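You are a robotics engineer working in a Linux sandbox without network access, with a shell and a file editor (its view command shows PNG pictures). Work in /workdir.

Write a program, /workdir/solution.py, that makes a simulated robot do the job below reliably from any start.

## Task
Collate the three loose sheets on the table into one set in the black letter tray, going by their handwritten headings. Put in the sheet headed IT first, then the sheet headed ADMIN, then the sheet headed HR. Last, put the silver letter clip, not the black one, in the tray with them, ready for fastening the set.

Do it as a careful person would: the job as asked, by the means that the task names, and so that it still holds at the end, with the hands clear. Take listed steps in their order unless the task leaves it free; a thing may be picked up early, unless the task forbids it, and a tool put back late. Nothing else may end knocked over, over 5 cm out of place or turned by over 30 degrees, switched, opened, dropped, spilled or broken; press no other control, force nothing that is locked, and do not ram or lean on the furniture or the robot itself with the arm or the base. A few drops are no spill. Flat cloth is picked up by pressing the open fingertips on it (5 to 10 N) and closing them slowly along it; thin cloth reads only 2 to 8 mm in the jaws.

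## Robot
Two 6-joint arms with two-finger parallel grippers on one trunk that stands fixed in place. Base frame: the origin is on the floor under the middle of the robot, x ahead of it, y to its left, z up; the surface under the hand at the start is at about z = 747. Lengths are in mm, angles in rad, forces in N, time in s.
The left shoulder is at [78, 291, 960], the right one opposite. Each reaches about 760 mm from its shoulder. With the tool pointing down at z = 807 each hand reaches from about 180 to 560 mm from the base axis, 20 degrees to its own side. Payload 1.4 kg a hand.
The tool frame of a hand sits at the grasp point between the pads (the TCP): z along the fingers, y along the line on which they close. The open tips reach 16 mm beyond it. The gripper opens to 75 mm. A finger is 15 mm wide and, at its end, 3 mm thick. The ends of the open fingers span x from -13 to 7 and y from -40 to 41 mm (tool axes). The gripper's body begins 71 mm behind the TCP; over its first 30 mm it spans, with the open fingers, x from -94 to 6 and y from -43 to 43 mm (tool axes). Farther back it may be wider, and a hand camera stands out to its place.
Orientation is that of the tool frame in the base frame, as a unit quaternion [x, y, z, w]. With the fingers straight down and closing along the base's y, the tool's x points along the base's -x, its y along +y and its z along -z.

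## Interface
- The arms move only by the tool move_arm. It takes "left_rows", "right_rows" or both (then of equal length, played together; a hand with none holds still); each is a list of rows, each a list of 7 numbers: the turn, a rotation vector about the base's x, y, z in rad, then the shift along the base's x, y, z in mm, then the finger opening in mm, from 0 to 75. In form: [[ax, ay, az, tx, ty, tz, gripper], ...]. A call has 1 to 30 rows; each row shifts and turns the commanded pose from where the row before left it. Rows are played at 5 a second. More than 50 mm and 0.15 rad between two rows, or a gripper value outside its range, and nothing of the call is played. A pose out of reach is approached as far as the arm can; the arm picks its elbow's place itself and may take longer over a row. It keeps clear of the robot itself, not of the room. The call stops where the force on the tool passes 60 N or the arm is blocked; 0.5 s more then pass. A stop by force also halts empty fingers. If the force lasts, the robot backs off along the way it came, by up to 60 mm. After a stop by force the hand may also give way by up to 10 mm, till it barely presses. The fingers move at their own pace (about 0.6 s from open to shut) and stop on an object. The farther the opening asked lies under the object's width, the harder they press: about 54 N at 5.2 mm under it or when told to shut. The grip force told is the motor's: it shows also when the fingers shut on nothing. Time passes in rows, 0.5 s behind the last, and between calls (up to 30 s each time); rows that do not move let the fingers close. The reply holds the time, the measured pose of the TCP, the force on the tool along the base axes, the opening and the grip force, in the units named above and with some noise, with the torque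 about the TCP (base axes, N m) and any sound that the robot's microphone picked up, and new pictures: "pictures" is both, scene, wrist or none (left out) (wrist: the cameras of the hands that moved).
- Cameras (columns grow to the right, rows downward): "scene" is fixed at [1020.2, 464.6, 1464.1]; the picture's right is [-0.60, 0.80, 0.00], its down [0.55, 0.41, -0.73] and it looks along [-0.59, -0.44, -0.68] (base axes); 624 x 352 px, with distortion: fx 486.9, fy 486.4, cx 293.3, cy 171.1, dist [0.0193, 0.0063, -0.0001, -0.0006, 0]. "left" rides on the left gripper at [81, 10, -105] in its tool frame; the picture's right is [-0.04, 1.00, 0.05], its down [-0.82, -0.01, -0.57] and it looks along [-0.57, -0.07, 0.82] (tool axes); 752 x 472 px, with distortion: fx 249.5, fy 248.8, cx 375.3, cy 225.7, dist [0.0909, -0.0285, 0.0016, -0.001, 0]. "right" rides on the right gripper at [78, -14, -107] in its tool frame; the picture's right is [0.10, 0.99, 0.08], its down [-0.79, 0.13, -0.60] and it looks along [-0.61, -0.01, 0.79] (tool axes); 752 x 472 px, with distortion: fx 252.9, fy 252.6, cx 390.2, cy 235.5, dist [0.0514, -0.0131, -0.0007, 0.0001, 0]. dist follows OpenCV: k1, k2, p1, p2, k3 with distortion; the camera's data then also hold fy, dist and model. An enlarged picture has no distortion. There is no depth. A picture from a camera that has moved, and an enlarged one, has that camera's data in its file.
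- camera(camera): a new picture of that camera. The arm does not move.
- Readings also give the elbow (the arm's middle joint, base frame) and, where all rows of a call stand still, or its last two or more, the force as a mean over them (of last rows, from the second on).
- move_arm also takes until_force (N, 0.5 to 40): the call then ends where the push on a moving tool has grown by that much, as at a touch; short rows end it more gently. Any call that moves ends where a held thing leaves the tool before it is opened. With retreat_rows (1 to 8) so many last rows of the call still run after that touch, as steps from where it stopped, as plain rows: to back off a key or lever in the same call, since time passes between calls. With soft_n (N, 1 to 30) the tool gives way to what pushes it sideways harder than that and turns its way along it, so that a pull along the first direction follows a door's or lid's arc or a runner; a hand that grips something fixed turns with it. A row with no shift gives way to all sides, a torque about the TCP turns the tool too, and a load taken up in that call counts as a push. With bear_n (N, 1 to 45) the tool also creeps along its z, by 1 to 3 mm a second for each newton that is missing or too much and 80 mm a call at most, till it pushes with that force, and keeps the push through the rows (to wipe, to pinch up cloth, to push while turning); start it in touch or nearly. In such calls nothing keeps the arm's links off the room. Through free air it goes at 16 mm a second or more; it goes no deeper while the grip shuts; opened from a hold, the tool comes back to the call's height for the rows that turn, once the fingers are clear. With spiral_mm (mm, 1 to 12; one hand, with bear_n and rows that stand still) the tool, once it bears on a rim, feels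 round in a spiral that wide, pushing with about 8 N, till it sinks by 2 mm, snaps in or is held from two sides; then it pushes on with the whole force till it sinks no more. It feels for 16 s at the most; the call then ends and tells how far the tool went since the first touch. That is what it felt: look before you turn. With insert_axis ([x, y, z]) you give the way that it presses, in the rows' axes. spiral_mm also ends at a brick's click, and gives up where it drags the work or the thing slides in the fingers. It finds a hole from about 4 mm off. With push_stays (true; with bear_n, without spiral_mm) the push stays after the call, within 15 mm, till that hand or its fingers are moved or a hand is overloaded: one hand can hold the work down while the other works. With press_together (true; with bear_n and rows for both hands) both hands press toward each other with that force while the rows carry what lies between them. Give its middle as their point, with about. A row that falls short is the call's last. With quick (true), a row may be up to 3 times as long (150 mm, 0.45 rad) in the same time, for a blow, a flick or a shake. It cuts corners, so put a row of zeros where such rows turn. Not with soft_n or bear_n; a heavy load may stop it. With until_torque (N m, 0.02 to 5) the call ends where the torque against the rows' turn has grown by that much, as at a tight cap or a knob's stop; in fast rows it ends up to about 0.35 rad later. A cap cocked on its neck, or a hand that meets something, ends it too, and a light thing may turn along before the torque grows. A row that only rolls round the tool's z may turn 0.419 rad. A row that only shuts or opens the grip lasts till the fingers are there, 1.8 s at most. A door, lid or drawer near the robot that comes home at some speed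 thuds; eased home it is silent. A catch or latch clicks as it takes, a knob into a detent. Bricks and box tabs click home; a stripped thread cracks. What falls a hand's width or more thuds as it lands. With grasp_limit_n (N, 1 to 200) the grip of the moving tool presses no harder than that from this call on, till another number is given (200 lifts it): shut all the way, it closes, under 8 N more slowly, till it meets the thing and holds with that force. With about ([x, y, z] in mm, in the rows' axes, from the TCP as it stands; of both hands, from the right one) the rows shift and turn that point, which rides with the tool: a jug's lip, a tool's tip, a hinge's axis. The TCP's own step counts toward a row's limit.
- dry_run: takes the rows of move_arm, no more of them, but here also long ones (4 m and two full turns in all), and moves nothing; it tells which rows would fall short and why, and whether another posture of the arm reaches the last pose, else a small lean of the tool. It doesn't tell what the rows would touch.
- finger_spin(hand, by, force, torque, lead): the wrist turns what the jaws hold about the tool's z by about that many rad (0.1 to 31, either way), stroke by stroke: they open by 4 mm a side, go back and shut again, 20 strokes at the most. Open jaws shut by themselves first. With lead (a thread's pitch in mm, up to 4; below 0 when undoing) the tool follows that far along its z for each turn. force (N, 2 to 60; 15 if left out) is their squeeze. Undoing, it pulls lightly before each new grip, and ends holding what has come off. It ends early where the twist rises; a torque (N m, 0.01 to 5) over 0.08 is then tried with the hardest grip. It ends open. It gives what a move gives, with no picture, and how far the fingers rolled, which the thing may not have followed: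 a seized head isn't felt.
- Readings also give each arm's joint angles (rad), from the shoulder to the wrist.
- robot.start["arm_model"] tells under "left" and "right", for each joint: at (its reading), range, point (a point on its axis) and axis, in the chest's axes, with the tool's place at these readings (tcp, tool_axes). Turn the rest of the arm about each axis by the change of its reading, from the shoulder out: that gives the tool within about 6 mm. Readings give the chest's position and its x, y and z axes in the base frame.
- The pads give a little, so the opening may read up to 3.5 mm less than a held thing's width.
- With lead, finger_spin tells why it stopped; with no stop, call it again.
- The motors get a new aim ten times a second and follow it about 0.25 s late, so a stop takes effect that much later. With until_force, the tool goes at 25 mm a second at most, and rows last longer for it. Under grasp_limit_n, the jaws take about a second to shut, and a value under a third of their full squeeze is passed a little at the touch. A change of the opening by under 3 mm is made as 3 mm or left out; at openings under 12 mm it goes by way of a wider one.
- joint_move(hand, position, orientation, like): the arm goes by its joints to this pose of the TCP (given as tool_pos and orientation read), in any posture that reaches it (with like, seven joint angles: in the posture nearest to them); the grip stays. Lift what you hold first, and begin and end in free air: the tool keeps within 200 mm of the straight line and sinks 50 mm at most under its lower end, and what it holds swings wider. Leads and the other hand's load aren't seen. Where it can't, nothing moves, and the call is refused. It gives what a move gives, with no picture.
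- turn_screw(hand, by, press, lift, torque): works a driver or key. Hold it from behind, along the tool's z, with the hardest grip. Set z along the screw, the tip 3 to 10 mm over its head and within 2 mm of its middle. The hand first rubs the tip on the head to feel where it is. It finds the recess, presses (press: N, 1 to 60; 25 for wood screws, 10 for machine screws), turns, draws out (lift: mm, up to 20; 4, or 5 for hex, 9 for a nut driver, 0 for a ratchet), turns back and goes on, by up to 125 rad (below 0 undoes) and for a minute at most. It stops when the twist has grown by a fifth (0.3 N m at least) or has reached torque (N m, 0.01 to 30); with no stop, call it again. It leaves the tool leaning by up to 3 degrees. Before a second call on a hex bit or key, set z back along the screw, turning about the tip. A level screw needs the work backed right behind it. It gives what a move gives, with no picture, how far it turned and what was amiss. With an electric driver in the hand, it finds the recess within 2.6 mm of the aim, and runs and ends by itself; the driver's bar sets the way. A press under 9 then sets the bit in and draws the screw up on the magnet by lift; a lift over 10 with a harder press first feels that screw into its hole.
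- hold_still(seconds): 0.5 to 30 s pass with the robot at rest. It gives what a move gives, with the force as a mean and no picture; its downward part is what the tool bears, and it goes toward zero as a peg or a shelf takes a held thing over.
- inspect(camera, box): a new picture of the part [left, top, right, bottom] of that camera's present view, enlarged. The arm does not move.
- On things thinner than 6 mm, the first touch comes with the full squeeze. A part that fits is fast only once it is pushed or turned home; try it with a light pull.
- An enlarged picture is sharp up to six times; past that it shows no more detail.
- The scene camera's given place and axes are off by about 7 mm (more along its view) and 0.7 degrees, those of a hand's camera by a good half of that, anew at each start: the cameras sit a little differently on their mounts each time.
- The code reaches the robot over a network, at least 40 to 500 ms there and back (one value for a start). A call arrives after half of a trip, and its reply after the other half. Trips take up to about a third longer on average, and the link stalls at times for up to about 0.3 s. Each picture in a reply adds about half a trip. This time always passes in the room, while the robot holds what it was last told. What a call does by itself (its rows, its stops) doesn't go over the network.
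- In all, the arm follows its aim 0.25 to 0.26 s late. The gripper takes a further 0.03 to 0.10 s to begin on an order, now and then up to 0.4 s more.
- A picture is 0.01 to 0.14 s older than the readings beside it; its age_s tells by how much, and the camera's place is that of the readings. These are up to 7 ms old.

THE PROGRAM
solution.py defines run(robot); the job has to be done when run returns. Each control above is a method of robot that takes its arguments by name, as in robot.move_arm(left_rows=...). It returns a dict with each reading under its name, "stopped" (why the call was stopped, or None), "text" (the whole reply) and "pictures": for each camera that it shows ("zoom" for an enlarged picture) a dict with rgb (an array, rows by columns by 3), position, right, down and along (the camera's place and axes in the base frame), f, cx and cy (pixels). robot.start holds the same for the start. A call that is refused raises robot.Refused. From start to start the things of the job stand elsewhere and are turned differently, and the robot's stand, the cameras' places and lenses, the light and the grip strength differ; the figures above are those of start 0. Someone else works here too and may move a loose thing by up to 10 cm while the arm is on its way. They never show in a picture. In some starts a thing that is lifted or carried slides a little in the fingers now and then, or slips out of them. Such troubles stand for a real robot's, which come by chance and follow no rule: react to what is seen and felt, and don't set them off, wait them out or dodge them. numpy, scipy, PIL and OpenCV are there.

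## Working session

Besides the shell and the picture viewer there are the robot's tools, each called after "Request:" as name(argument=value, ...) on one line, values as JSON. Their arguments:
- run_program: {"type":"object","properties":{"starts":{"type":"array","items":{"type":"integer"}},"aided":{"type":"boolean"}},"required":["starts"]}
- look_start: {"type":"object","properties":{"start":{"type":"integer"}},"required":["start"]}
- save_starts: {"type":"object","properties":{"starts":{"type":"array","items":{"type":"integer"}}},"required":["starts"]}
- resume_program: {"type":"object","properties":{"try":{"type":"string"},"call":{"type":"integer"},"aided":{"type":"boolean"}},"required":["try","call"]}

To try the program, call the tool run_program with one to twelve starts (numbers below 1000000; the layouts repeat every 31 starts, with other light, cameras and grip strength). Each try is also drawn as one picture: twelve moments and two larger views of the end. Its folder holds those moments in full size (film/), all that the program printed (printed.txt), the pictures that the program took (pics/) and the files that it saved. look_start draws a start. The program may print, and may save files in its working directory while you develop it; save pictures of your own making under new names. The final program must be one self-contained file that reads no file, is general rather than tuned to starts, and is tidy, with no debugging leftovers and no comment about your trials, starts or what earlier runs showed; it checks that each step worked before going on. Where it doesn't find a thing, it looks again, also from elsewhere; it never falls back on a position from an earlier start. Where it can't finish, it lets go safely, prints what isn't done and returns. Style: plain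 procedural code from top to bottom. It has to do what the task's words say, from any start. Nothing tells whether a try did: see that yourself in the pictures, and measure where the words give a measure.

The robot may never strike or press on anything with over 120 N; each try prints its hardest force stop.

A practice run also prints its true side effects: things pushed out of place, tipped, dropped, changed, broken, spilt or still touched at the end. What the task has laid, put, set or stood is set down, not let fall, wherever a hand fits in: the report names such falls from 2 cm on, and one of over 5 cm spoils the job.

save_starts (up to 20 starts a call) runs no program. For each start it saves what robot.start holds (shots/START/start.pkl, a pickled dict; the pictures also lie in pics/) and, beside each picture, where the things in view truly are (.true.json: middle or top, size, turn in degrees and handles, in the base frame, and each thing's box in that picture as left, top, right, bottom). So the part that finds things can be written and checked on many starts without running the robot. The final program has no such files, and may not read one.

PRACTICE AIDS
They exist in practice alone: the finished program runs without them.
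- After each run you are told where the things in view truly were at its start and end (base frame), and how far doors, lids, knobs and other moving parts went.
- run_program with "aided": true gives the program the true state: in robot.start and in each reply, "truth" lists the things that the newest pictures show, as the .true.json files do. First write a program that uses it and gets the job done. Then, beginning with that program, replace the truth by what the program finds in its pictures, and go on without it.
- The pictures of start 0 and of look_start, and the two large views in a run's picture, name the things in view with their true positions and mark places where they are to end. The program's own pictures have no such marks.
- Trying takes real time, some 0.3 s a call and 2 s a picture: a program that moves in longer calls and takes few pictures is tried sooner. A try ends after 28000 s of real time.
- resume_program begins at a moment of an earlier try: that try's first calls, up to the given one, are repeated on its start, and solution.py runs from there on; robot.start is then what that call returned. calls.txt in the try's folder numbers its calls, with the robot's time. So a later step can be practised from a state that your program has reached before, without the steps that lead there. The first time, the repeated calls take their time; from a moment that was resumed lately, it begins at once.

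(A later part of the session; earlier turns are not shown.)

```bash
cd /workdir && cp -r src bak/src_027 && wc -l src/*.py && cat src/p1_vision.py src/p2_find.py
```

```text
  220 src/p1_vision.py
  180 src/p2_find.py
  197 src/p3_arm.py
  131 src/p4_job.py
  213 src/p5_sheets.py
  174 src/p6_clip.py
 1115 total
"""Collates three sheets in the letter tray by their headings and adds the silver clip."""
import itertools
from contextlib import suppress

import cv2
import numpy as np
from scipy.ndimage import map_coordinates
from scipy.optimize import least_squares
from scipy.spatial.transform import Rotation

HEADINGS = ("IT", "ADMIN", "HR")
UP = np.array([0.0, 0.0, 1.0])
SHEET = np.array([148.5, 105.0])        # half length and half width of A4
TRAY = np.array([158.5, 118.0, 57.0])   # half length, half width and height at scale 1
TABLE_HEIGHT = 750.0                    # roughly; the survey measures it
RANDOM = np.random.default_rng(0)


# ---------------------------------------------------------------- geometry
# A thing is a dict with its kind and its pose [x, y, z, yaw, scale]. Its own x runs
# along its length, away from the table's front edge, and its own y to the left.

def axes(yaw):
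    """The level unit vectors ahead and to the left at this yaw."""
    return np.array([np.cos(yaw), np.sin(yaw), 0.0]), np.array([-np.sin(yaw), np.cos(yaw), 0.0])


def wrap(angle, period=2 * np.pi):
    return (angle + period / 2) % period - period / 2


def to_base(pose, points):
    return np.asarray(points, float) @ np.array([*axes(pose[3]), UP]) + pose[:3]


def to_own(pose, points):
    return (np.asarray(points, float) - pose[:3]) @ np.array([*axes(pose[3]), UP]).T


def sample_edges(edges, spacing):
    """Points along edges (start, end, normal of one face, normal of the other face)."""
    rows = []
    for start, end, one, other in np.array(edges, float):
        length = np.linalg.norm(end - start)
        count = max(1, round(length / spacing))
        outward = (one + other) / np.linalg.norm(one + other)
        for i in range(count):
            rows.append([start + (end - start) * (i + 0.5) / count, outward, (end - start) / length, one, other])
    return np.array(rows)


def edges_of(kind):
    x, y, z = np.eye(3)
    if kind == "clip":
        return clip_edges()
    if kind == "table":
        return [(-700 * y, 200 * y, z - 0.01 * x, -z - 0.01 * x)]
    a, b = (SHEET if kind == "sheet" else TRAY[:2])[:, None] * np.array([x, y])
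    sides = [(a - b, a + b, x), (b - a, b + a, y), (-b - a, -b + a, -y), (-a - b, -a + b, -x)]
    if kind == "sheet":
        return [(p, q, 0.01 * out + z, 0.01 * out - z) for p, q, out in sides]
    top, lip, post, foot = TRAY[2] * z, 3 * x + 11 * z, 32 * y, 0.965
    edges = [(p + top, q + top, out, z) for p, q, out in sides[:3]]
    edges += [(p * foot, q * foot, out, -z) for p, q, out in sides]
    return edges + [(-a - b + post + lip, -a + b - post + lip, -x, z)]


def outline(kind, poses, eye, spacing):
    """For each pose: edge points, outward and lengthwise directions, and which are on the silhouette."""
    model = sample_edges(edges_of(kind), spacing)
    turns = Rotation.from_rotvec(poses[:, 3:4] * UP).as_matrix()
    points, outward, along, one, other = (model[:, i] @ turns.transpose(0, 2, 1) for i in range(5))
    points = points * poses[:, None, 4:] + poses[:, None, :3]
    sight = eye - points
    return points, outward, along, (sight * one).sum(-1) * (sight * other).sum(-1) < 0


# ---------------------------------------------------------------- pictures
# A view is a picture with its camera and with the hand's error: the turn about the TCP
# and the shift that lead from the pose that was read to the true one.

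def ramp(value, zero, one):
    return np.clip((value - zero) / (one - zero), 0, 1)


def make_view(picture, tcp, error):
    """Sorts the pixels into table top, paper and dark, against the table's own colour."""
    logs = np.log(cv2.GaussianBlur(picture["rgb"].astype(np.float32), (0, 0), 1.2) + 4)
    light = logs[..., :2].mean(-1)
    blue = logs[..., 2] - light
    wood = light > np.percentile(light, 97) - 0.6
    wood &= blue < np.percentile(blue[wood], 5) + 0.14
    light, blue = light - np.median(light[wood]), blue - np.median(blue[wood])
    dark = ramp(light, -0.85, -1.25)
    table = ramp(blue, 0.17, 0.09) * (1 - dark)
    paper = ramp(blue, 0.21, 0.31) * (1 - dark)
    return dict(picture=picture, tcp=np.array(tcp), error=np.array(error, float), light=light, blue=blue,
                dark=dark, bright=1 - dark, dim=ramp(light, -0.15, -0.3) * (1 - dark), table=table, paper=paper)


def camera_of(view):
    """The camera's true place, and its axes as rows."""
    picture, turn = view["picture"], Rotation.from_rotvec(view["error"][:3])
    eye = turn.apply(picture["position"] - view["tcp"]) + view["tcp"] + view["error"][3:]
    return eye, turn.apply([picture["right"], picture["down"], picture["along"]])


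def project(view, points):
    picture = view["picture"]
    eye, frame = camera_of(view)
    local = (points - eye) @ frame.T
    depth = np.maximum(local[..., 2], 1e-2)
    x, y = local[..., 0] / depth, local[..., 1] / depth
    k1, k2, p1, p2, k3 = picture.get("dist", np.zeros(5))
    r2 = np.minimum(x * x + y * y, 4.0)
    radial = 1 + r2 * (k1 + r2 * (k2 + r2 * k3)) + np.clip(2 * (p2 * x + p1 * y), -0.1, 0.1)
    return np.stack([picture["f"] * (x * radial + p2 * r2) + picture["cx"],
                     picture.get("fy", picture["f"]) * (y * radial + p1 * r2) + picture["cy"]], -1)


def sample(image, pixels, order=1):
    return map_coordinates(image, [pixels[..., 1], pixels[..., 0]], order=order)


def edge_votes(view, kind, inner, outer):
    """How much each pair of pixels looks like the inside and the outside of a thing of this kind."""
    def at(name, pixels):
        return sample(view[name], pixels, 0)

    inside, outside = at("light", inner), at("light", outer)
    if kind == "tray":      # its glossy walls mirror the table, so they are only somewhat darker
        black = ramp(inside, -0.3, -0.55)
        return black * ramp(outside - inside, 0.2, 0.45) * at("bright", outer) - 0.5 * (1 - black) * at("table", inner)
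    drop = ramp(inside - outside, 0.15, 0.35)       # as from the table to the floor
    if kind == "table":
        return at("table", inner) * at("bright", outer) * np.maximum(drop, 1 - at("table", outer))
    return at("paper", inner) * np.maximum(at("table", outer), drop * at("dim", outer)) - 0.5 * at("table", inner)


def agreement(view, kind, poses, gap, turns=None):
    """How much of the outline the picture shows at each pose, also with the camera turned further."""
    points, outward, _, seen = outline(kind, poses, camera_of(view)[0], 30)
    inner, outer = points - gap * outward, points + gap * outward
    if turns is not None:
        pivot, turns = view["tcp"] + view["error"][3:], Rotation.from_rotvec(turns).as_matrix()
        inner, outer = (inner - pivot) @ turns + pivot, (outer - pivot) @ turns + pivot
    votes = edge_votes(view, kind, project(view, inner), project(view, outer))
    return (votes * seen).sum(-1) / np.maximum(seen.sum(-1), 1)


def anneal(score, middle, reach, count=4000):
    """The values within reach of the middle that score best, by a random search from coarse to fine."""
    reach = np.array(reach, float)
    tries = middle + reach * RANDOM.uniform(-1, 1, (count, len(reach)))
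    tries[:40] = middle
    step = reach * 1.5 / count ** (1 / np.count_nonzero(reach))
    for gap in (24, 18, 13, 10, 7, 5, 5):
        best = tries[np.argsort(-score(tries, gap) - score(tries, gap / 2))[:40]]
        tries = np.vstack([best, np.repeat(best, 20, 0) + step * RANDOM.normal(size=(800, len(reach)))])
        step = step * 0.7
    return best[0]


def falling_image(view, thing):
    """An image whose values fall from the thing's inside to its outside."""
    if thing["kind"] == "sheet":
        return view["blue"] + 0.3 * view["light"]
    if thing["kind"] == "tray":
        return -np.exp(view["light"])
    face_shows = to_own(thing["pose"], camera_of(view)[0])[0] < -60
    return np.exp(view["light"]) if face_shows else -view["blue"]


def match_edges(view, thing, width):
    """Finds the picture's edges within this many pixels of the thing's outline."""
    points, outward, along, seen = (v[0] for v in outline(thing["kind"], thing["pose"][None], camera_of(view)[0], 8))
    pixels = project(view, points)
    normal = (project(view, points + along) - pixels)[:, ::-1] * [1, -1]
    normal /= np.linalg.norm(normal, axis=1, keepdims=True) + 1e-9
    normal *= np.sign(((project(view, points + outward) - pixels) * normal).sum(1, keepdims=True))
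    steps = np.arange(-width, width + 0.1, 0.25)
    line, across = pixels[:, None] + normal[:, None] * steps[:, None], normal[:, None]
    image = falling_image(view, thing)
    gate = edge_votes(view, thing["kind"], line - 3.5 * across, line + 3.5 * across) > 0.4
    strength = (sample(image, line - across) - sample(image, line + across)) * gate * (1 - 0.2 * (steps / width) ** 2)
    peak = strength.argmax(1)
    normal[outward[:, 2] < -0.5] *= 0.3       # the tray's foot blurs into its shadow, so it counts less
    found = np.flatnonzero(seen & (strength.max(1) > 0.03) & (abs(steps[peak]) < width))
    return found, line[found, peak[found]], normal[found]


def refine(sightings, free, widths=(12, 7, 4)):
    """Fits outlines to the pictures' edges.

    sightings: (view, things) pairs; all things are kept at the first one's height.
    free: (array, expected values, spread) for each array to adjust in place; spread 0 holds a value.
    """
    spread = np.concatenate([s for _, _, s in free])
    middle = np.concatenate([m for _, m, _ in free])
    values = np.concatenate([a for a, _, _ in free])
    loose = spread > 0

    def misfit(x, pairs):
        values[loose] = middle[loose] + x * spread[loose]
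        for (array, _, _), part in zip(free, np.split(values, np.cumsum([len(a) for a, _, _ in free]))):
            array[:] = part
        errors = [x]
        for view, thing, (found, pixels, normal) in pairs:
            thing["pose"][2] = pairs[0][1]["pose"][2]
            points = to_base(thing["pose"], models[thing["kind"]][found] * thing["pose"][4])
            off = ((project(view, points) - pixels) * normal).sum(1)
            errors.append(0.5 * np.sign(off) * np.sqrt(np.log1p(off * off)))
        return np.concatenate(errors)

    models = {kind: sample_edges(edges_of(kind), 8)[:, 0] for kind in ("table", "tray", "sheet")}
    x = (values - middle)[loose] / spread[loose]
    for width in widths:
        pairs = [(view, thing, match_edges(view, thing, width)) for view, things in sightings for thing in things]
        x = least_squares(misfit, x, args=(pairs,), max_nfev=30).x
        misfit(x, pairs)


# ---------------------------------------------------------------- finding things

LOOSE = np.array([40, 40, 0, 0.3, 0])               # spread of a thing that may have moved
HAND_ERROR = np.array([0.06] * 3 + [7.0] * 3)       # spread of a hand's error
SCENE_ERROR = np.array([0.012] * 3 + [8.0] * 3)     # and of the scene camera's


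def shown(views, thing):
    """The share of the thing's outline that the best of the views shows."""
    return max(agreement(view, thing["kind"], thing["pose"][None], 6)[0] for view in views)


def bare(view, thing):
    """The share of the thing's outline inside which the view shows the bare table."""
    points, outward, _, seen = outline(thing["kind"], thing["pose"][None], camera_of(view)[0], 15)
    return sample(view["table"] * (1 - view["dim"]), project(view, points - 5 * outward)[seen]).mean()


def search(views, kind, middle, reach, count=4000):
    def score(poses, gap):
        return sum(agreement(view, kind, poses, gap) for view in views)
    return dict(kind=kind, pose=anneal(score, np.array(middle, float), reach, count))


def loosened(things):
    return [(thing["pose"], thing["pose"].copy(), LOOSE) for thing in things]


def aim_view(view, things):
    """Turns the view's camera until the things lie where the picture shows them."""
    def score(turns, gap):
        return sum(agreement(view, thing["kind"], thing["pose"][None], gap, turns) for thing in things)
    view["error"][:3] += anneal(score, np.zeros(3), [0.2] * 3, 3000)


def region(view, corners):
    """The mask of the pixels that the hull of these corners covers."""
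    steps = np.linspace(0, 1, 12)[:, None, None, None]
    pixels = project(view, (corners[:, None] * steps + corners * (1 - steps)).reshape(-1, 3))
    mask = np.zeros(view["light"].shape, np.uint8)
    cv2.fillConvexPoly(mask, cv2.convexHull(np.int32(np.clip(pixels, -3000, 3000))), 1)
    return mask > 0


def corners_of(pose, half, heights=(0,)):
    return to_base(pose, [(i * half[0], j * half[1], z) for i in (-1, 1) for j in (-1, 1) for z in heights])


def region_of(view, thing):
    size = TRAY * thing["pose"][4] + 4 if thing["kind"] == "tray" else np.r_[SHEET + 6, 0]
    return region(view, corners_of(thing["pose"], size, (0, size[2])))


def without(view, things):
    """The view with no paper where these things are."""
    paper = view["paper"]
    for thing in things:
        paper = paper * ~region_of(view, thing)
    return dict(view, paper=paper)


def find_sheets(views, world, side):
    """The sheets on the table to this side of the tray, also those that lie partly under others."""
    table, sign = world["table"]["pose"], 1 if side == "left" else -1
    middle = to_base(table, [300, to_own(table, world["tray"]["pose"][:3])[1] + sign * 330, 0])
    sheets = []
    for _ in HEADINGS:
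        rest = [without(view, [world["tray"], *sheets]) for view in views]
        sheet = search(rest, "sheet", [*middle, table[3], 1], [280, 210, 0, np.pi / 2, 0], 12000)
        if shown(rest, sheet) < 0.2:
            break
        refine([(view, [sheet]) for view in views], loosened([sheet]))
        sheet["pose"][3] = table[3] + wrap(sheet["pose"][3] - table[3], np.pi)
        sheets.append(sheet)
    return sheets


def flatten(view, image, pose, half, step, height=0):
    """The image as seen from straight above a pose: rows run toward its near end, columns to its right."""
    x, y = np.meshgrid(np.arange(half[0], -half[0], -step), np.arange(half[1], -half[1], -step), indexing="ij")
    pixels = project(view, to_base(pose, np.stack([x, y, 0 * x + height], -1))).astype(np.float32)
    return cv2.remap(image, pixels, None, cv2.INTER_LINEAR)


# ---------------------------------------------------------------- headings

LEGIBLE = {word: 0.83 - 0.026 * len(word) for word in HEADINGS}     # short words match by chance more easily
STROKES = {     # block capitals, one unit high
    "A": [[(0, 0), (0.35, 1), (0.7, 0)], [(0.12, 0.35), (0.58, 0.35)]],
    "D": [[(0, 0), (0, 1), (0.35, 0.92), (0.6, 0.65), (0.6, 0.35), (0.35, 0.08), (0, 0)]],
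    "H": [[(0, 0), (0, 1)], [(0.55, 0), (0.55, 1)], [(0, 0.5), (0.55, 0.5)]],
    "I": [[(0.07, 0), (0.07, 1)]],
    "M": [[(0, 0), (0.05, 1), (0.36, 0.4), (0.68, 1), (0.72, 0)]],
    "N": [[(0.08, 0), (0.08, 1), (0.66, 0), (0.66, 1)]],
    "R": [[(0, 0), (0, 1), (0.4, 1), (0.58, 0.85), (0.5, 0.62), (0, 0.48), (0.6, 0)]],
    "T": [[(0.05, 1), (1.05, 1)], [(0.55, 1), (0.55, 0)]],
}


def write_word(word, height, stretch, slant, rise):
    """The word in one of many hands, at a pixel a millimetre, with the blank paper that sets it off from print."""
    strokes, left = [], 0
    for letter in word:
        strokes += [np.array(stroke) + [left, 0] for stroke in STROKES[letter]]
        left = np.vstack(strokes)[:, 0].max() + 0.2
    strokes = [stroke @ [[stretch, -rise * stretch], [slant, -1]] * height for stroke in strokes]
    low, high = np.vstack(strokes).min(0) - (16, 9), np.vstack(strokes).max(0) + (16, 9)
    image = np.zeros(np.int32(high - low)[::-1], np.uint8)
    cv2.polylines(image, [np.int32((stroke - low) * 16) for stroke in strokes], False, 255, 1, cv2.LINE_AA, 4)
    return cv2.GaussianBlur(image.astype(np.float32), (0, 0), 1.5)


def ink_of(view, pose):
    """How much darker than the paper round it each square millimetre of the sheet is."""
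    page = flatten(view, view["picture"]["rgb"][..., 1:].mean(-1).astype(np.float32), pose, SHEET - 2, 0.5)
    page = cv2.resize(page, None, fx=0.5, fy=0.5, interpolation=cv2.INTER_AREA) + 1
    blank = cv2.medianBlur(np.uint8(np.clip(page, 1, 255)), 15).astype(np.float32)
    lit = cv2.erode(np.uint8(blank > 0.45 * np.percentile(blank, 80)), np.ones((7, 7)))
    return np.float32(ramp(1 - page / blank, 0.03, 0.2) * lit)


def heading_scores(view, pose):
    """How well each heading matches the writing at either end of the sheet, either way up."""
    ink = cv2.GaussianBlur(np.pad(ink_of(view, pose), [(12, 12), (20, 20)]), (0, 0), 1.5)
    ink += RANDOM.normal(0, 0.02, ink.shape).astype(np.float32)     # blank paper matches nothing
    ends = [ink[:68], ink[-68:], ink[:68][::-1, ::-1].copy(), ink[-68:][::-1, ::-1].copy()]
    hands = list(itertools.product((17, 19, 21.5, 24), (0.8, 0.88, 0.95, 1.02, 1.12), (0, 0.25), (-0.12, 0, 0.12)))
    return {word: max(cv2.matchTemplate(end, written, cv2.TM_CCOEFF_NORMED).max()
                      for written in (write_word(word, *hand) for hand in hands) for end in ends)
            for word in HEADINGS}


# ---------------------------------------------------------------- the clip
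# Its own x runs from the jaws to the handles. Polished metal takes on any colour, so its edges are matched.

def clip_edges():
    x, y, z = np.eye(3)
    lines = [[(-24, -25, 2), (-24, 25, 2), (-8, 25, 17), (-8, -25, 17), (-24, -25, 2)],
             [(-8, 24, 12), (6, 24, 10), (6, 17, 10)], [(-8, -24, 12), (6, -24, 10), (6, -17, 10)],
             [(-8, 17, 17), (12, 17, 25), (19, 12, 28), (22, 4, 29), (22, -4, 29), (19, -12, 28), (12, -17, 25), (-8, -17, 17)]]
    edges = []
    for line in lines:
        for start, end in zip(np.array(line[:-1]), np.array(line[1:])):
            edges.append((start, end, np.cross(end - start, z), np.zeros(3)))
    return edges


def clip_agreement(view, poses, gap):
    points, across, along, _ = outline("clip", poses, camera_of(view)[0], 4)
    votes = 0
    for direction, weight in ((across, 1.0), (along, -0.5)):
        one, other = project(view, points - gap * direction), project(view, points + gap * direction)
        step = np.hypot(sample(view["light"], one) - sample(view["light"], other),
                        sample(view["blue"], one) - sample(view["blue"], other))
        votes = votes + weight * np.tanh(step / 0.3)
    return votes.mean(-1)


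def fit_clip(view, middle, reach):
    pose = anneal(lambda poses, gap: clip_agreement(view, poses, 1.5 + gap / 8), np.array(middle, float), reach, 6000)
    face = flatten(view, np.exp(view["light"]), pose, (20, 16), 1, 17)
    return dict(kind="clip", pose=pose, fit=clip_agreement(view, pose[None], 2)[0], shine=np.percentile(face, 90))


def find_clips(view, world, middle, half):
    """The clip-sized things round a place on the table, each with how well the clip's shape fits."""
    ground = np.maximum(view["table"], region_of(view, world["tray"]))
    for sheet in world["sheets"]["left"] + world["sheets"]["right"]:
        ground = np.maximum(ground, region_of(view, sheet) * (1 - view["dark"]))
    area = np.array([*middle[:2], world["table"]["pose"][2], 0, 1])
    blobs = np.uint8(flatten(view, np.float32(ground), area, (half, half), 2, 10) < 0.5)
    _, _, boxes, middles = cv2.connectedComponentsWithStats(cv2.morphologyEx(blobs, cv2.MORPH_OPEN, np.ones((4, 4))))
    clips = []
    for (_, _, width, height, size), (column, row) in zip(boxes[1:], middles[1:]):
        if 500 < 4 * size < 5000 and 2 * max(width, height) < 100:
            place = to_base(area, [half - 2 * row, half - 2 * column, 0])
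            clips.append(fit_clip(view, [*place, 0, 1], [15, 15, 0, np.pi, 0]))
    return clips
```

```bash
cd /workdir && cat src/p3_arm.py src/p4_job.py
```

```text
# ---------------------------------------------------------------- the hands
# A hand is a dict with its newest readings and its error. The error changes with the arm's
# posture, so it is kept by the posture's name. All aims are true poses, not readings.

SHOULDER = {"left": np.array([60.0, 300.0]), "right": np.array([60.0, -300.0])}     # the first joints' axes
JOINTS = [0, 1, 3, 4, 5, 6]                         # those of the arm's model that turn
LOWER_MARGIN = [0.1, 0.1, 0.5, 0.1, 0.33, 0.1]      # from their limits, and from a straight elbow or wrist
UPPER_MARGIN = [0.1, 0.1, 0.1, 0.08, 0.33, 0.1]
LEAST_WIDTH = {"sheet": 0.7, "tray": 1.5, "clip": 35.0}     # that the shut fingers read on these things


class Setback(Exception):
    """A step has not worked."""


def read(hand, reply):
    side = hand["side"]
    hand.update(tcp=np.array(reply[side + "_tool_pos"]), turn=Rotation.from_quat(reply[side + "_orientation"]),
                width=reply[side + "_width"], angles=np.array(reply[side + "_joint angles"])[JOINTS])


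def new_hand(robot, side):
    hand = dict(robot=robot, side=side, opening=robot.start[side + "_width"], error=np.zeros(6), errors={})
    hand["model"] = {name: np.array(values) for name, values in robot.start["arm_model"][side].items()}
    hand["chest"] = np.array(robot.start["chest position"])
    read(hand, robot.start)
    return hand


def tool_at(hand, angles):
    """The tool's place and its rotation matrix at these joint angles."""
    model = hand["model"]
    turns = Rotation.from_rotvec(model["axis"][JOINTS] * (angles - model["at"][JOINTS])[:, None]).as_matrix()
    place, frame = model["tcp"], model["tool_axes"].T
    for turn, point in zip(turns[::-1], model["point"][JOINTS][::-1]):
        place, frame = turn @ (place - point) + point, turn @ frame
    return hand["chest"] + place, frame


def reachable(hand, aims):
    """For each of these aims in turn, the nearest that the arm can take. The attitude gives way first."""
    def misfit(angles, place, frame):
        there, turned = tool_at(hand, angles)
        return np.r_[there - place, 25 * (turned - frame).ravel()]

    low, high = hand["model"]["range"][JOINTS].T + [LOWER_MARGIN, np.negative(UPPER_MARGIN)]
    shift, turn = hand["error"][3:], Rotation.from_rotvec(hand["error"][:3])
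    angles, nearest = np.clip(hand["angles"], low, high), []
    for aim in aims:
        angles = least_squares(misfit, angles, bounds=(low, high), args=(aim[0] - shift, (turn.inv() * aim[1]).as_matrix()),
                               xtol=1e-4, ftol=1e-4).x
        place, frame = tool_at(hand, angles)
        nearest.append((place + shift, turn * Rotation.from_matrix(frame)))
    return nearest


def in_reach(hand, aim):
    place, turn = reachable(hand, [aim])[0]
    return np.linalg.norm(place - aim[0]) < 2 and (turn * aim[1].inv()).magnitude() < 0.03


def take_posture(hand, name):
    hand["error"] = hand["errors"].setdefault(name, hand["error"].copy())


def attitude(yaw, tilt=0.0, roll=0.0):
    """The tool rolled about its fingers, which point down and by tilt toward yaw."""
    return Rotation.from_euler("ZYZ", [yaw, np.pi - tilt, roll])


def place_of(hand):
    return hand["tcp"] + hand["error"][3:]


def attitude_of(hand):
    return Rotation.from_rotvec(hand["error"][:3]) * hand["turn"]


def tip_at(point, turn, opening=0):
    """The aim that puts the lower fingertip of a leaning tool at this point."""
    return point + turn.apply([0, np.sign(turn.as_matrix()[2, 1]) * (opening / 2 + 3), -16]), turn


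def rows_for(shift, turn, pace):
    count = int(max(1, np.ceil(np.linalg.norm(shift) / pace), np.ceil(np.linalg.norm(turn) / 0.12)))
    return [np.r_[turn, shift] / count] * count


def play(hand, rows, opening=None):
    if opening is not None:
        hand["opening"] = opening
    rows = [[*map(float, row), float(np.clip(hand["opening"], 0, 75))] for row in rows]
    for first in range(0, len(rows), 30):
        reply = hand["robot"].move_arm(**{hand["side"] + "_rows": rows[first:first + 30]})
        read(hand, reply)
        if reply["stopped"]:
            raise Setback(f"the {hand['side']} arm was stopped: {reply['stopped']}")


def move(hand, *aims, opening=None, pace=35):
    """Goes through these aims (place, attitude) by pace millimetres a row, as nearly as the arm can."""
    def rows_between(one, other, pace):
        return rows_for(other[0] - one[0], (other[1] * one[1].inv()).as_rotvec(), pace)

    way = [(place_of(hand), attitude_of(hand))]
    for aim in aims:
        for row in rows_between(way[-1], aim, pace):
            way.append((way[-1][0] + row[3:], Rotation.from_rotvec(row[:3]) * way[-1][1]))
    way[1:] = reachable(hand, way[1:])
    if np.linalg.norm(way[-1][0] - aims[-1][0]) > 15:
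        raise Setback(f"a place is out of the {hand['side']} hand's reach")
    play(hand, [row for one, other in zip(way, way[1:]) for row in rows_between(one, other, pace + 5)], opening)


def settle(hand, aim, pace=15, within=2.5):
    """Goes to an aim and makes up for what the joints' friction leaves of the way."""
    move(hand, aim, pace=pace)
    for _ in range(6):
        rest = aim[0] - place_of(hand)
        if np.linalg.norm(rest) < within:
            break
        nudge(hand, 0.7 * rest)
    if np.linalg.norm(aim[0] - place_of(hand)) > 15:
        raise Setback(f"the {hand['side']} hand does not get to where it is needed")


def nudge(hand, shift, pace=10, yaw=0.0, opening=None):
    play(hand, rows_for(shift, yaw * UP, pace), opening)


def grip(hand, opening):
    play(hand, [np.zeros(6)] * 3, opening)


def check_grip(hand, what):
    if hand["width"] < LEAST_WIDTH[what]:
        raise Setback(f"the {what} is not in the fingers")


def bearing(hand, point):
    """The distance and the yaw of a point from the arm's shoulder."""
    x, y = point[:2] - SHOULDER[hand["side"]]
    return np.hypot(x, y), np.arctan2(y, x)


def tilt_for(hand, point):
    """The least tilt at which the tool reaches this point."""
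    return np.clip((bearing(hand, point)[0] - 455) / 250, 0, 1.0)


def press(hand, depth):
    """Moves the aim under a touch. The soft arm gives way upward and outward, so the aim also comes inward."""
    distance, yaw = bearing(hand, hand["tcp"])
    nudge(hand, -depth * (UP + 0.6 * ramp(distance, 300, 550) * axes(yaw)[0]), pace=5)


def touch_down(hand, depth):
    """Goes down in steps until the tool stops following, and leaves the aim this deep under the touch."""
    lag, limit = 0.0, 20.0      # until the tool is under way, its joints may merely stick
    for _ in range(35):
        before = hand["tcp"][2]
        nudge(hand, -3 * UP)
        sunk = before - hand["tcp"][2]
        lag, limit = (lag + 3 - sunk, limit) if sunk < 1.5 else (0.0, 7.0)
        if lag > limit:
            nudge(hand, (7 - min(depth, 7)) * UP)
            press(hand, max(depth, 7) - 7)
            return
    raise Setback("the hand has not met the surface under it")


def rise(hand, height):
    """Goes straight up to at least this height."""
    if place_of(hand)[2] < height - 10:
        move(hand, (np.r_[place_of(hand)[:2], height], attitude_of(hand)), pace=25)


def look(hand):
    picture = hand["robot"].camera(camera=hand["side"])["pictures"][hand["side"]]
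    return dict(make_view(picture, hand["tcp"], hand["error"]), camera=hand["side"])


def look_across(robot, error):
    picture = robot.camera(camera="scene")["pictures"]["scene"]
    return dict(make_view(picture, picture["position"], error), camera="scene")


def look_closely(robot, view, corners):
    """An enlarged view of what lies between these corners, or None if it is out of sight."""
    pixels, size = project(view, corners), view["light"].shape[::-1]
    low, high = np.clip(pixels.min(0) - 4, 0, size), np.clip(pixels.max(0) + 4, 0, size)
    if min(high - low) < 20:
        return None
    reply = robot.inspect(camera=view["camera"], box=[int(value) for value in (*low, *high)])
    return dict(picture=reply["pictures"]["zoom"], tcp=view["tcp"], error=view["error"])


# ---------------------------------------------------------------- looking round
# The world is a dict with the tray, the table's front edge, the sheets on either side of the tray and the
# scene camera's error. That camera tells what has moved; a hand's camera then tells the hand's error.

LOOKOUTS = {    # x, y, z, yaw and tilt of the tool
    "left": [(390, 350, 1000, -1.5, 0.0), (300, 180, 1020, 0.6, 0.15), (330, 380, 1020, 0.3, 0.2)],
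    "right": [(370, -370, 1030, 1.4, 0.1), (500, -270, 1020, 1.4, 0.35), (380, -250, 1020, 0.1, 0.2)],
}


def landmarks(world):
    return [world["tray"], world["table"], *world["sheets"]["left"], *world["sheets"]["right"]]


def go_to_lookout(hand, number):
    *place, yaw, tilt = LOOKOUTS[hand["side"]][number]
    rise(hand, TABLE_HEIGHT + 180)
    take_posture(hand, "lookout")
    move(hand, (np.array(place, float), attitude(yaw, tilt)), opening=0)


def stand_aside(hand):
    go_to_lookout(hand, 2 if hand["side"] == "left" else 0)


def adjust(views, world):
    """Fits the views' errors and the things' poses together, with the table's height and the tray's size."""
    tray, *others = landmarks(world)
    free = [(view["error"], np.zeros(6), SCENE_ERROR if view["camera"] == "scene" else HAND_ERROR) for view in views]
    free.append((tray["pose"], np.r_[tray["pose"][:2], TABLE_HEIGHT, tray["pose"][3:]], LOOSE + [0, 0, 8, 0, 0.1]))
    refine([(view, landmarks(world)) for view in views], free + loosened(others), (12, 8, 5, 4))


def read_world(views):
    """The world as these views show it, or None if they do not show the tray and the table's edge."""
    tray = search(views[:1], "tray", [500, 50, TABLE_HEIGHT, 0, 1.08], [200, 280, 0, np.pi / 2, 0.14], 20000)
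    world = dict(tray=tray, scene_error=views[0]["error"])
    for used in (views[:1], views):
        for view in used[1:]:
            aim_view(view, landmarks(world))
            adjust([views[0], view], world)
        front = [*to_base(tray["pose"], [-300, 0, 0]), tray["pose"][3], 1]
        world["table"] = search(used, "table", front, [100, 100, 0, 0.4, 0])
        world["sheets"] = {side: find_sheets(used, world, side) for side in SHOULDER}
        adjust(used, world)
    return world if shown(views, tray) > 0.45 and shown(views, world["table"]) > 0.25 else None


def survey(robot, hands):
    for number in range(3):
        for hand in hands.values():
            go_to_lookout(hand, number)
        world = read_world([look_across(robot, np.zeros(6)), *map(look, hands.values())])
        if world:
            return world
    raise Setback("the letter tray is not to be seen")


def follow(view, world, thing):
    """Finds the thing anew if the view shows that it has left its place."""
    view = without(view, [other for other in landmarks(world) if other is not thing and other["kind"] != "table"])
    if bare(view, thing) > 0.06 or shown([view], thing) < 0.3:
        found = search([view], thing["kind"], thing["pose"], [130, 130, 0, 0.6, 0], 8000)
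        gone = bare(view, found) < bare(view, thing) - 0.06
        if shown([view], found) > (0.3 if gone else 0.65):
            refine([(view, [found])], loosened([found]))
            thing["pose"][:] = found["pose"]
    refine([(view, [thing])], [(thing["pose"], thing["pose"].copy(), LOOSE / 10)], (5, 3))


def watch(robot, world, *sheets):
    """Takes a picture with the scene camera, and follows the tray and these sheets in it."""
    scene = look_across(robot, world["scene_error"])
    for thing in (world["tray"], *sheets):
        follow(scene, world, thing)
    if bare(scene, world["tray"]) > 0.4:
        raise Setback("the letter tray is no longer to be seen")
    return scene


def fit_hand(hand, world, views, sheets):
    """Fits the hand's error and the poses of these sheets to the scene camera's view and the hand's."""
    scene, view = views
    free = [(view["error"], np.zeros(6), HAND_ERROR), *loosened(sheets)]
    refine([(view, landmarks(world)), (scene, sheets)], free, (16, 10, 6, 4))
    hand["error"][:] = view["error"]


def sight(hand, world, *sheets):
    """Looks with the scene camera and the hand's, and brings the hand's error and these sheets up to date."""
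    views = [watch(hand["robot"], world, *sheets), look(hand)]
    aim_view(views[1], landmarks(world))
    fit_hand(hand, world, views, sheets)
    if any(shown(views, sheet) < 0.15 for sheet in sheets):
        raise Setback("the sheet is no longer where it was seen")
    return views


def look_over(hand, world, number):
    """Finds the sheets on the hand's side anew, from this lookout."""
    go_to_lookout(hand, number)
    scene = watch(hand["robot"], world)
    world["sheets"][hand["side"]] = find_sheets([scene], world, hand["side"])
    views = [scene, look(hand)]
    aim_view(views[1], landmarks(world))
    fit_hand(hand, world, views, world["sheets"][hand["side"]])
    world["sheets"][hand["side"]] = find_sheets(views, world, hand["side"])
    fit_hand(hand, world, views, world["sheets"][hand["side"]])
    return views


def read_heading(robot, views, pose):
    """The heading that these views show best on a sheet at this pose, or None, and how clearly."""
    closer = [look_closely(robot, view, corners_of(pose, SHEET)) for view in views]
    scores = [item for view in closer if view for item in heading_scores(view, pose).items()]
    return max([(None, 0), *((word, score - LEGIBLE[word]) for word, score in scores)], key=lambda item: item[1])


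def find_headed(hands, world, heading):
    """The sheet with this heading, and the hand on its side of the tray."""
    sides = sorted(hands, key=lambda side: not world["sheets"][side])
    for number, side in itertools.product(range(3), sides):
        hand = hands[side]
        views = look_over(hand, world, number)
        readings = [(*read_heading(hand["robot"], views, sheet["pose"]), sheet) for sheet in world["sheets"][side]]
        readings = [(score, sheet) for word, score, sheet in readings if word == heading]
        if readings:
            return hand, max(readings, key=lambda reading: reading[0])[1]
    raise Setback(f"no sheet headed {heading} is to be seen")
```

```bash
cd /workdir && cat src/p5_sheets.py src/p6_clip.py; cat build.sh
```

```text
# ---------------------------------------------------------------- the sheets
# A flat sheet cannot be pinched from above without a crease, so it is taken by its faces: on the right
# at the table's edge, and on the left, where the robot's beam bars the edge, at a corner that curls up.

OVERHANG = 56       # of a sheet beyond the table's edge, for the grip there


def from_left(yaw, tilt):
    return attitude(yaw - np.pi / 2, tilt, -np.pi / 2)


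def from_front(yaw, tilt):
    return attitude(yaw, tilt, np.pi / 2)


def scoop(hand, world, sheet):
    """Slides the lower finger along the table and under the sheet's far left corner, grips it and returns it."""
    def beside(height):
        point = to_base(sheet["pose"], [SHEET[0] - 10, SHEET[1] + 25, height])
        return tip_at(point, from_left(sheet["pose"][3], 1.05), 30)

    take_posture(hand, "scoop")
    move(hand, beside(150), beside(85), opening=30)
    sight(hand, world, sheet)
    move(hand, beside(50))
    settle(hand, beside(14))
    touch_down(hand, 4)
    ahead, left = axes(sheet["pose"][3])
    nudge(hand, -(to_own(sheet["pose"], place_of(hand))[1] - to_own(sheet["pose"], beside(0)[0])[1] + 46) * left, pace=5)
    nudge(hand, -40 * ahead - 10 * left + 8 * UP, pace=5)
    grip(hand, 0)
    return sheet


def overhang_of(world, pose):
    return -to_own(world["table"]["pose"], to_base(pose, [-SHEET[0], 0, 0]))[0]


def far_left_corner(world, sheet):
    """In the tray's axes."""
    return to_own(world["tray"]["pose"], to_base(sheet["pose"], [*SHEET, 0]))


def caught(world, sheet):
    """Whether the sheet's corner is wedged against the tray's wall."""
    return all(abs(far_left_corner(world, sheet)[:2]) < TRAY[:2] * world["tray"]["pose"][4] + [0, 4])


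def stroke(hand, world, sheet):
    """Draws the sheet toward the table's edge with a fingertip, and returns it as it lies then.

    A free sheet is turned square on the way. A caught one is drawn by its left margin and straight
    along the tray, since its corner slides along the wall only under a pull that runs nearly that way.
    """
    table, tray, pose = world["table"]["pose"], world["tray"]["pose"], sheet["pose"]
    ahead, left = axes(table[3])

    def over(height):
        """Near the end, where no other sheet lies under it, until that end gets to the table's edge."""
        overhang = overhang_of(world, pose)
        inset = 34 if overhang < -50 else max(overhang, OVERHANG) + 38
        if caught(world, sheet):
            points = [to_base(pose, [inset + 30 * (overhang >= -50) - SHEET[0], SHEET[1] - 22, height])]
        else:
            points = [to_base(pose, [inset - SHEET[0], offset, height]) for offset in range(0, 70, 5)]
        point = next((point for point in points if bearing(hand, point)[0] < 680), points[-1])
        return point, from_front(bearing(hand, point)[1] + 0.45, max(tilt_for(hand, point) + 0.05, 0.55))

    take_posture(hand, "stroke")
    move(hand, tip_at(*over(150)), tip_at(*over(100)), opening=0)
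    sight(hand, world, sheet)
    settle(hand, tip_at(*over(16)), within=4)
    touch_down(hand, 16)
    point = over(0)[0]
    if caught(world, sheet):
        nudge(hand, 10 * left, pace=4)      # this eases the corner off the wall's inside
        way, turn = (overhang_of(world, pose) - OVERHANG) * ahead, 0
    else:
        lane = to_own(table, tray[:3])[1] - TRAY[1] * tray[4] - 45 - SHEET[1]
        goal = np.r_[to_base(table, [SHEET[0] - OVERHANG, lane, 0]), table[3]]
        way, turn = to_base(goal, to_own(pose, point)) - point, wrap(table[3] - pose[3])
    way += max(0, 28 - to_own(table, point + way)[0]) * ahead
    end = hand["tcp"] + way
    nudge(hand, way, yaw=turn)
    nudge(hand, (end - hand["tcp"]) @ ahead * ahead)
    press(hand, -16)
    nudge(hand, 20 * UP, pace=5)
    look_over(hand, world, 0)
    if not world["sheets"]["right"]:
        raise Setback("the sheet is lost from sight")
    return min(world["sheets"]["right"], key=lambda found: np.linalg.norm(found["pose"][:3] - pose[:3] - way))


def take_at_edge(hand, world, sheet):
    """Draws the sheet part way over the table's edge, grips it there, and returns it as it lies then."""
    def before(inset, height):
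        point = to_base(sheet["pose"], [inset - SHEET[0], 0, height])
        return tip_at(point, from_front(sheet["pose"][3], 1.15), 50)

    for strokes in itertools.count():
        if -12 < overhang_of(world, sheet["pose"]) - OVERHANG < 25:
            break
        if strokes == 7:
            raise Setback("the sheet does not come to the table's edge")
        sheet = stroke(hand, world, sheet)
    take_posture(hand, "edge")
    move(hand, before(-50, 130), before(-50, 90), opening=50)
    sight(hand, world, sheet)
    move(hand, before(-35, 40))
    settle(hand, before(-25, -23))
    settle(hand, before(min(28, overhang_of(world, sheet["pose"]) - 22), -23), pace=10)
    grip(hand, 0)
    return sheet


def way_up(side, world, sheet, held):
    """The aims that peel a sheet off the table. On the right, its far left corner rises along the tray's wall."""
    if side == "left":
        return [(to_base(sheet["pose"], [held[0] + ahead, held[1], height]), from_left(sheet["pose"][3], 1.05))
                for ahead, height in ((25, 145), (45, 285))]
    tray, corner = world["tray"]["pose"], far_left_corner(world, sheet)
    skew = wrap(sheet["pose"][3] - tray[3])
    aims = [(to_base(sheet["pose"], [held[0] + 28, held[1], 110]), from_front(tray[3] + skew, 1.15))]
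    for back, height, share in ((170, 185, 0.7), (80, 255, 0.0), (80, 380, 0.0)):
        hanging = np.r_[to_base(tray, corner), tray[3] + share * skew]
        aims.append((to_base(hanging, [-back, held[1] - SHEET[1] + 10, height]), from_front(hanging[3], 1.2)))
    return aims


def way_in(side, tray, held):
    """The aims that drape a sheet into the tray. held: the grip's x and y on the sheet."""
    x, y = held
    if side == "left":      # the right edge goes down first
        lean, steps = from_left, [(x, 200, 370, 1.1), (30, -30, 370, 1.1), (30, -30, 280, 1.1), (50, 0, 200, 1.0),
                                  (x - 15, y - 35, 130, 0.9), (x, y, TRAY[2] * tray[4] + 10, 0.75)]
    else:                   # the far end goes down first
        lean, steps = from_front, [(-60, -120, 380, 1.25), (30, y, 370, 1.25), (30, y, 290, 1.25), (-20, y, 235, 1.25),
                                   (-80, y, 170, 1.25), (-130, y, 100, 1.15), (x - 25, y, 50, 1.05), (x + 6, y, 40, 1.0)]
    return [(to_base(tray, step[:3]), lean(tray[3] + 0.055 * (side == "left"), step[3])) for step in steps]


def rehearse(hand, world):
    """Learns the hand's error in the posture in which it will lay the sheet down."""
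    tray = world["tray"]["pose"]
    take_posture(hand, "tray")
    if hand["side"] == "left":
        move(hand, (to_base(tray, [70, 110, 200]), from_left(tray[3], 0.9)), opening=0)
    else:
        move(hand, (to_base(tray, [-190, 0, 170]), from_front(tray[3], 1.0)), opening=0)
    sight(hand, world)


def put_tray_back(hand, world, place):
    """Slides the tray back to this place by its left wall."""
    def at_wall(pose, height):
        return to_base(pose, np.multiply([0, TRAY[1] - 2, TRAY[2]], pose[4]) + height * UP), attitude(pose[3], 0.2)

    tray = world["tray"]["pose"]
    take_posture(hand, "wall")
    move(hand, at_wall(tray, 130), opening=55)
    sight(hand, world)
    move(hand, at_wall(tray, 45))
    settle(hand, at_wall(tray, -14))
    grip(hand, 0)
    check_grip(hand, "tray")
    settle(hand, at_wall(place, -14), pace=8, within=4)
    tray[:] = place
    grip(hand, 40)
    stand_aside(hand)
    refine([(watch(hand["robot"], world), [world["tray"]])], loosened([world["tray"]]))


def check_filed(views, world):
    """Paper has to cover the middle of the tray's floor, and none may hang out of the tray."""
    world["sheets"] = {side: find_sheets(views, world, side) for side in SHOULDER}
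    tray, _, *sheets = landmarks(world)
    size, covered, spilt = TRAY * tray["pose"][4], [], []
    for view in views:
        covered.append(flatten(view, np.float32(view["paper"]), tray["pose"], SHEET / 2, 4, 5).mean())
        around = region(view, corners_of(tray["pose"], size + 50, (0, size[2])))
        spilt.append(without(view, [tray, *sheets])["paper"][around].sum() / (1 + region_of(view, tray).sum()))
    if max(covered) < 0.5 or min(spilt) > 0.08:
        raise Setback("the sheet does not lie in the tray")


def file_sheet(hands, world, heading):
    hand, sheet = find_headed(hands, world, heading)
    side, tray = hand["side"], world["tray"]["pose"]
    stand_aside(hands["right" if side == "left" else "left"])
    if side == "left":
        clear_corner(hand, world, sheet)
    rehearse(hand, world)
    tray_place = tray.copy()
    sheet = (scoop if side == "left" else take_at_edge)(hand, world, sheet)
    check_grip(hand, "sheet")
    held = to_own(sheet["pose"], place_of(hand))[:2]
    move(hand, *way_up(side, world, sheet, held), pace=15)
    check_grip(hand, "sheet")
    world["sheets"][side] = [other for other in world["sheets"][side] if other is not sheet]
    watch(hand["robot"], world)
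    if side == "right" and abs(corners_of(tray, TRAY) - corners_of(tray_place, TRAY)).max() > 35:
        put_tray_back(hands["left"], world, tray_place)     # the sheet has taken it along
    take_posture(hand, "tray")
    *way, last = way_in(side, tray, held)
    move(hand, *way, pace=15)
    settle(hand, last, pace=10)
    check_grip(hand, "sheet")
    nudge(hand, 6 * UP, pace=2, opening=20)
    nudge(hand, attitude_of(hand).apply([0, 0, -50]), pace=8)
    stand_aside(hand)
    check_filed(sight(hand, world), world)


# ---------------------------------------------------------------- the clip

CLIP_FIT = 0.48     # the least fit of a clip's shape
SILVER = 0.27       # the least shine of polished metal, against the table's brightness


def find_clip(hand, world):
    for number in (2, 0, 1):
        go_to_lookout(hand, number)
        clips = find_clips(sight(hand, world)[1], world, SHOULDER[hand["side"]] + [400, 50], 320)
        clips = [clip for clip in clips if clip["fit"] > CLIP_FIT and clip["shine"] > SILVER]
        if clips:
            return max(clips, key=lambda clip: clip["fit"] + 0.3 * clip["shine"])
    raise Setback("the silver clip is not to be seen")


def clip_near(view, world, clip):
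    """The clip as a closer view shows it. There it may mirror the black gripper, so only its shape counts."""
    clips = [found for found in find_clips(view, world, clip["pose"], 150) if found["fit"] > CLIP_FIT]
    if not clips:
        raise Setback("the clip is no longer where it was seen")
    return max(clips, key=lambda found: found["fit"] - np.linalg.norm(found["pose"][:2] - clip["pose"][:2]) / 500)


def clip_grasp(hand, clip):
    """The tool's yaw, tilt and roll for a grip on the ends of the clip's barrel."""
    yaw = bearing(hand, clip["pose"])[1]
    return yaw, tilt_for(hand, clip["pose"]), wrap(yaw - clip["pose"][3], np.pi)


def too_far(hand, clip):
    """Whether the tool would have to lean so far that a finger passed over the clip."""
    _, tilt, roll = clip_grasp(hand, clip)
    return tilt > 0.5 or abs(np.sin(roll) * tilt) > 0.15


def draw_clip_nearer(hand, world, clip):
    """Slides the clip toward the robot, beside the tray, with a fingertip on its back."""
    def over(height):
        back = to_base(clip["pose"], [-5, 0, height])
        yaw = bearing(hand, back)[1]
        return tip_at(back + 8 * axes(yaw)[0], from_front(yaw, max(tilt_for(hand, back) + 0.05, 0.4)))

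    take_posture(hand, "draw")
    move(hand, over(170), over(120), opening=0)
    clip = clip_near(sight(hand, world)[1], world, clip)
    move(hand, over(60))
    clip = clip_near(look(hand), world, clip)
    move(hand, over(60))
    settle(hand, over(36), within=4)
    touch_down(hand, 14)
    way = to_base(world["tray"]["pose"], [60, 300, 0]) - clip["pose"][:3]
    nudge(hand, way * min(1, (bearing(hand, clip["pose"])[0] - 440) / np.linalg.norm(way)))
    press(hand, -14)
    nudge(hand, 30 * UP, pace=5)


def take_clip(hand, world, clip):
    """Grips the clip from above."""
    def above(height):
        turn = attitude(*clip_grasp(hand, clip))
        return to_base(clip["pose"], [-7, 0, height]) - turn.apply([-3, 0, 14]), turn

    for _ in range(3):
        if too_far(hand, clip):
            draw_clip_nearer(hand, world, clip)
            clip = find_clip(hand, world)
    take_posture(hand, "clip")
    move(hand, above(170), above(125), opening=75)
    clip = clip_near(sight(hand, world)[1], world, clip)
    settle(hand, above(60), pace=25)
    place, clip = clip["pose"], clip_near(look(hand), world, clip)
    if np.linalg.norm(to_own(place, clip["pose"][:3])) > 25:
        raise Setback("the clip has been moved")
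    settle(hand, above(12))
    touch_down(hand, -3)
    grip(hand, 0)
    check_grip(hand, "clip")


def set_clip_down(hand, point):
    """Carries the clip over this point of a surface, sets it down by touch and lets go."""
    yaw, tilt = bearing(hand, place_of(hand))[1], np.arccos(np.clip(-attitude_of(hand).as_matrix()[2, 2], 0, 1))
    lean = attitude(bearing(hand, point)[1], max(tilt - 0.25, tilt_for(hand, point)))
    turn = lean * attitude(yaw, tilt).inv() * attitude_of(hand)
    move(hand, (np.r_[point[:2], place_of(hand)[2]], turn), pace=20)
    check_grip(hand, "clip")
    settle(hand, (point + 36 * UP, turn), within=5)
    touch_down(hand, 0)
    grip(hand, hand["width"] + 16)
    nudge(hand, attitude_of(hand).apply([0, 0, -50]))


def clear_corner(hand, world, sheet):
    """Moves the clip aside if it lies where the hand has to come down beside the sheet's corner."""
    def in_the_way(point, margin):
        x, y = to_own(sheet["pose"], point)[:2] - SHEET
        return x < 95 + margin and y < 150 + margin and (y > -65 - margin or x < 30 + margin)

    clip = find_clip(hand, world)
    if in_the_way(clip["pose"][:3], 0):
        spots = [clip["pose"][:3] + [x, y, 0] for x in range(-200, 201, 20) for y in range(-200, 201, 20)]
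        spots = [spot for spot in spots if not in_the_way(spot, 30) and spot[0] > 300
                 and to_own(world["tray"]["pose"], spot)[1] > 240]
        spot = min(spots, key=lambda spot: np.linalg.norm(spot - clip["pose"][:3]) + 500 * tilt_for(hand, spot))
        take_clip(hand, world, clip)
        nudge(hand, 30 * UP)
        set_clip_down(hand, spot)
        rise(hand, spot[2] + 180)


def add_clip(hands, world):
    hand, tray = hands["left"], world["tray"]["pose"]
    stand_aside(hands["right"])
    take_clip(hand, world, find_clip(hand, world))
    rise(hand, tray[2] + TRAY[2] * tray[4] + 65)
    watch(hand["robot"], world)
    spot = to_base(tray, [-40, 20, 6])
    set_clip_down(hand, spot)
    go_to_lookout(hand, 1)
    if fit_clip(sight(hand, world)[1], [*spot, 0, 1], [35, 35, 0, np.pi, 0])["fit"] < 0.4:
        raise Setback("the clip does not lie in the tray")


# ---------------------------------------------------------------- the job

def let_go(hand, world):
    """Lowers and releases what the hand holds, backs it out along its fingers and takes it aside."""
    refusals = (Setback, hand["robot"].Refused)
    low = world["tray"]["pose"][2] + TRAY[2] * world["tray"]["pose"][4] + 35
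    if hand["opening"] == 0 and hand["width"] >= LEAST_WIDTH["sheet"]:
        with suppress(*refusals):
            nudge(hand, min(0, low - place_of(hand)[2]) * UP)
            if hand["width"] >= LEAST_WIDTH["clip"]:
                touch_down(hand, 0)
        with suppress(*refusals):
            grip(hand, hand["width"] + 25)
    with suppress(*refusals):
        if place_of(hand)[2] < low + 20:
            nudge(hand, attitude_of(hand).apply([0, 0, -60]))
    with suppress(*refusals):
        stand_aside(hand)


def attempt(hands, world, step, *arguments):
    """Whether the step works within a few tries."""
    for _ in range(4):
        try:
            step(hands, world, *arguments)
            return True
        except (Setback, hands["left"]["robot"].Refused) as setback:
            print("Setback:", setback)
            for hand in hands.values():
                let_go(hand, world)
    return False


def run(robot):
    hands = {side: new_hand(robot, side) for side in ("left", "right")}
    try:
        world = survey(robot, hands)
    except (Setback, robot.Refused) as setback:
        print(f"Nothing is done: {setback}.")
        return
    steps = [(f"the sheet headed {heading}", file_sheet, heading) for heading in HEADINGS]
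    steps.append(("the silver clip", add_clip))
    while steps and attempt(hands, world, *steps[0][1:]):
        print(f"In the tray: {steps.pop(0)[0]}.")
    for hand in hands.values():
        let_go(hand, world)
    if steps:
        print(f"Not done, not in the tray: {', '.join(step[0] for step in steps)}.")
#!/bin/sh
cd /workdir; cat src/p*.py > solution.py
[ "$1" = final ] || cat dev/trace.py >> solution.py
python -m pyflakes solution.py 2>/dev/null; python -c "import ast;ast.parse(open('solution.py').read())"
```

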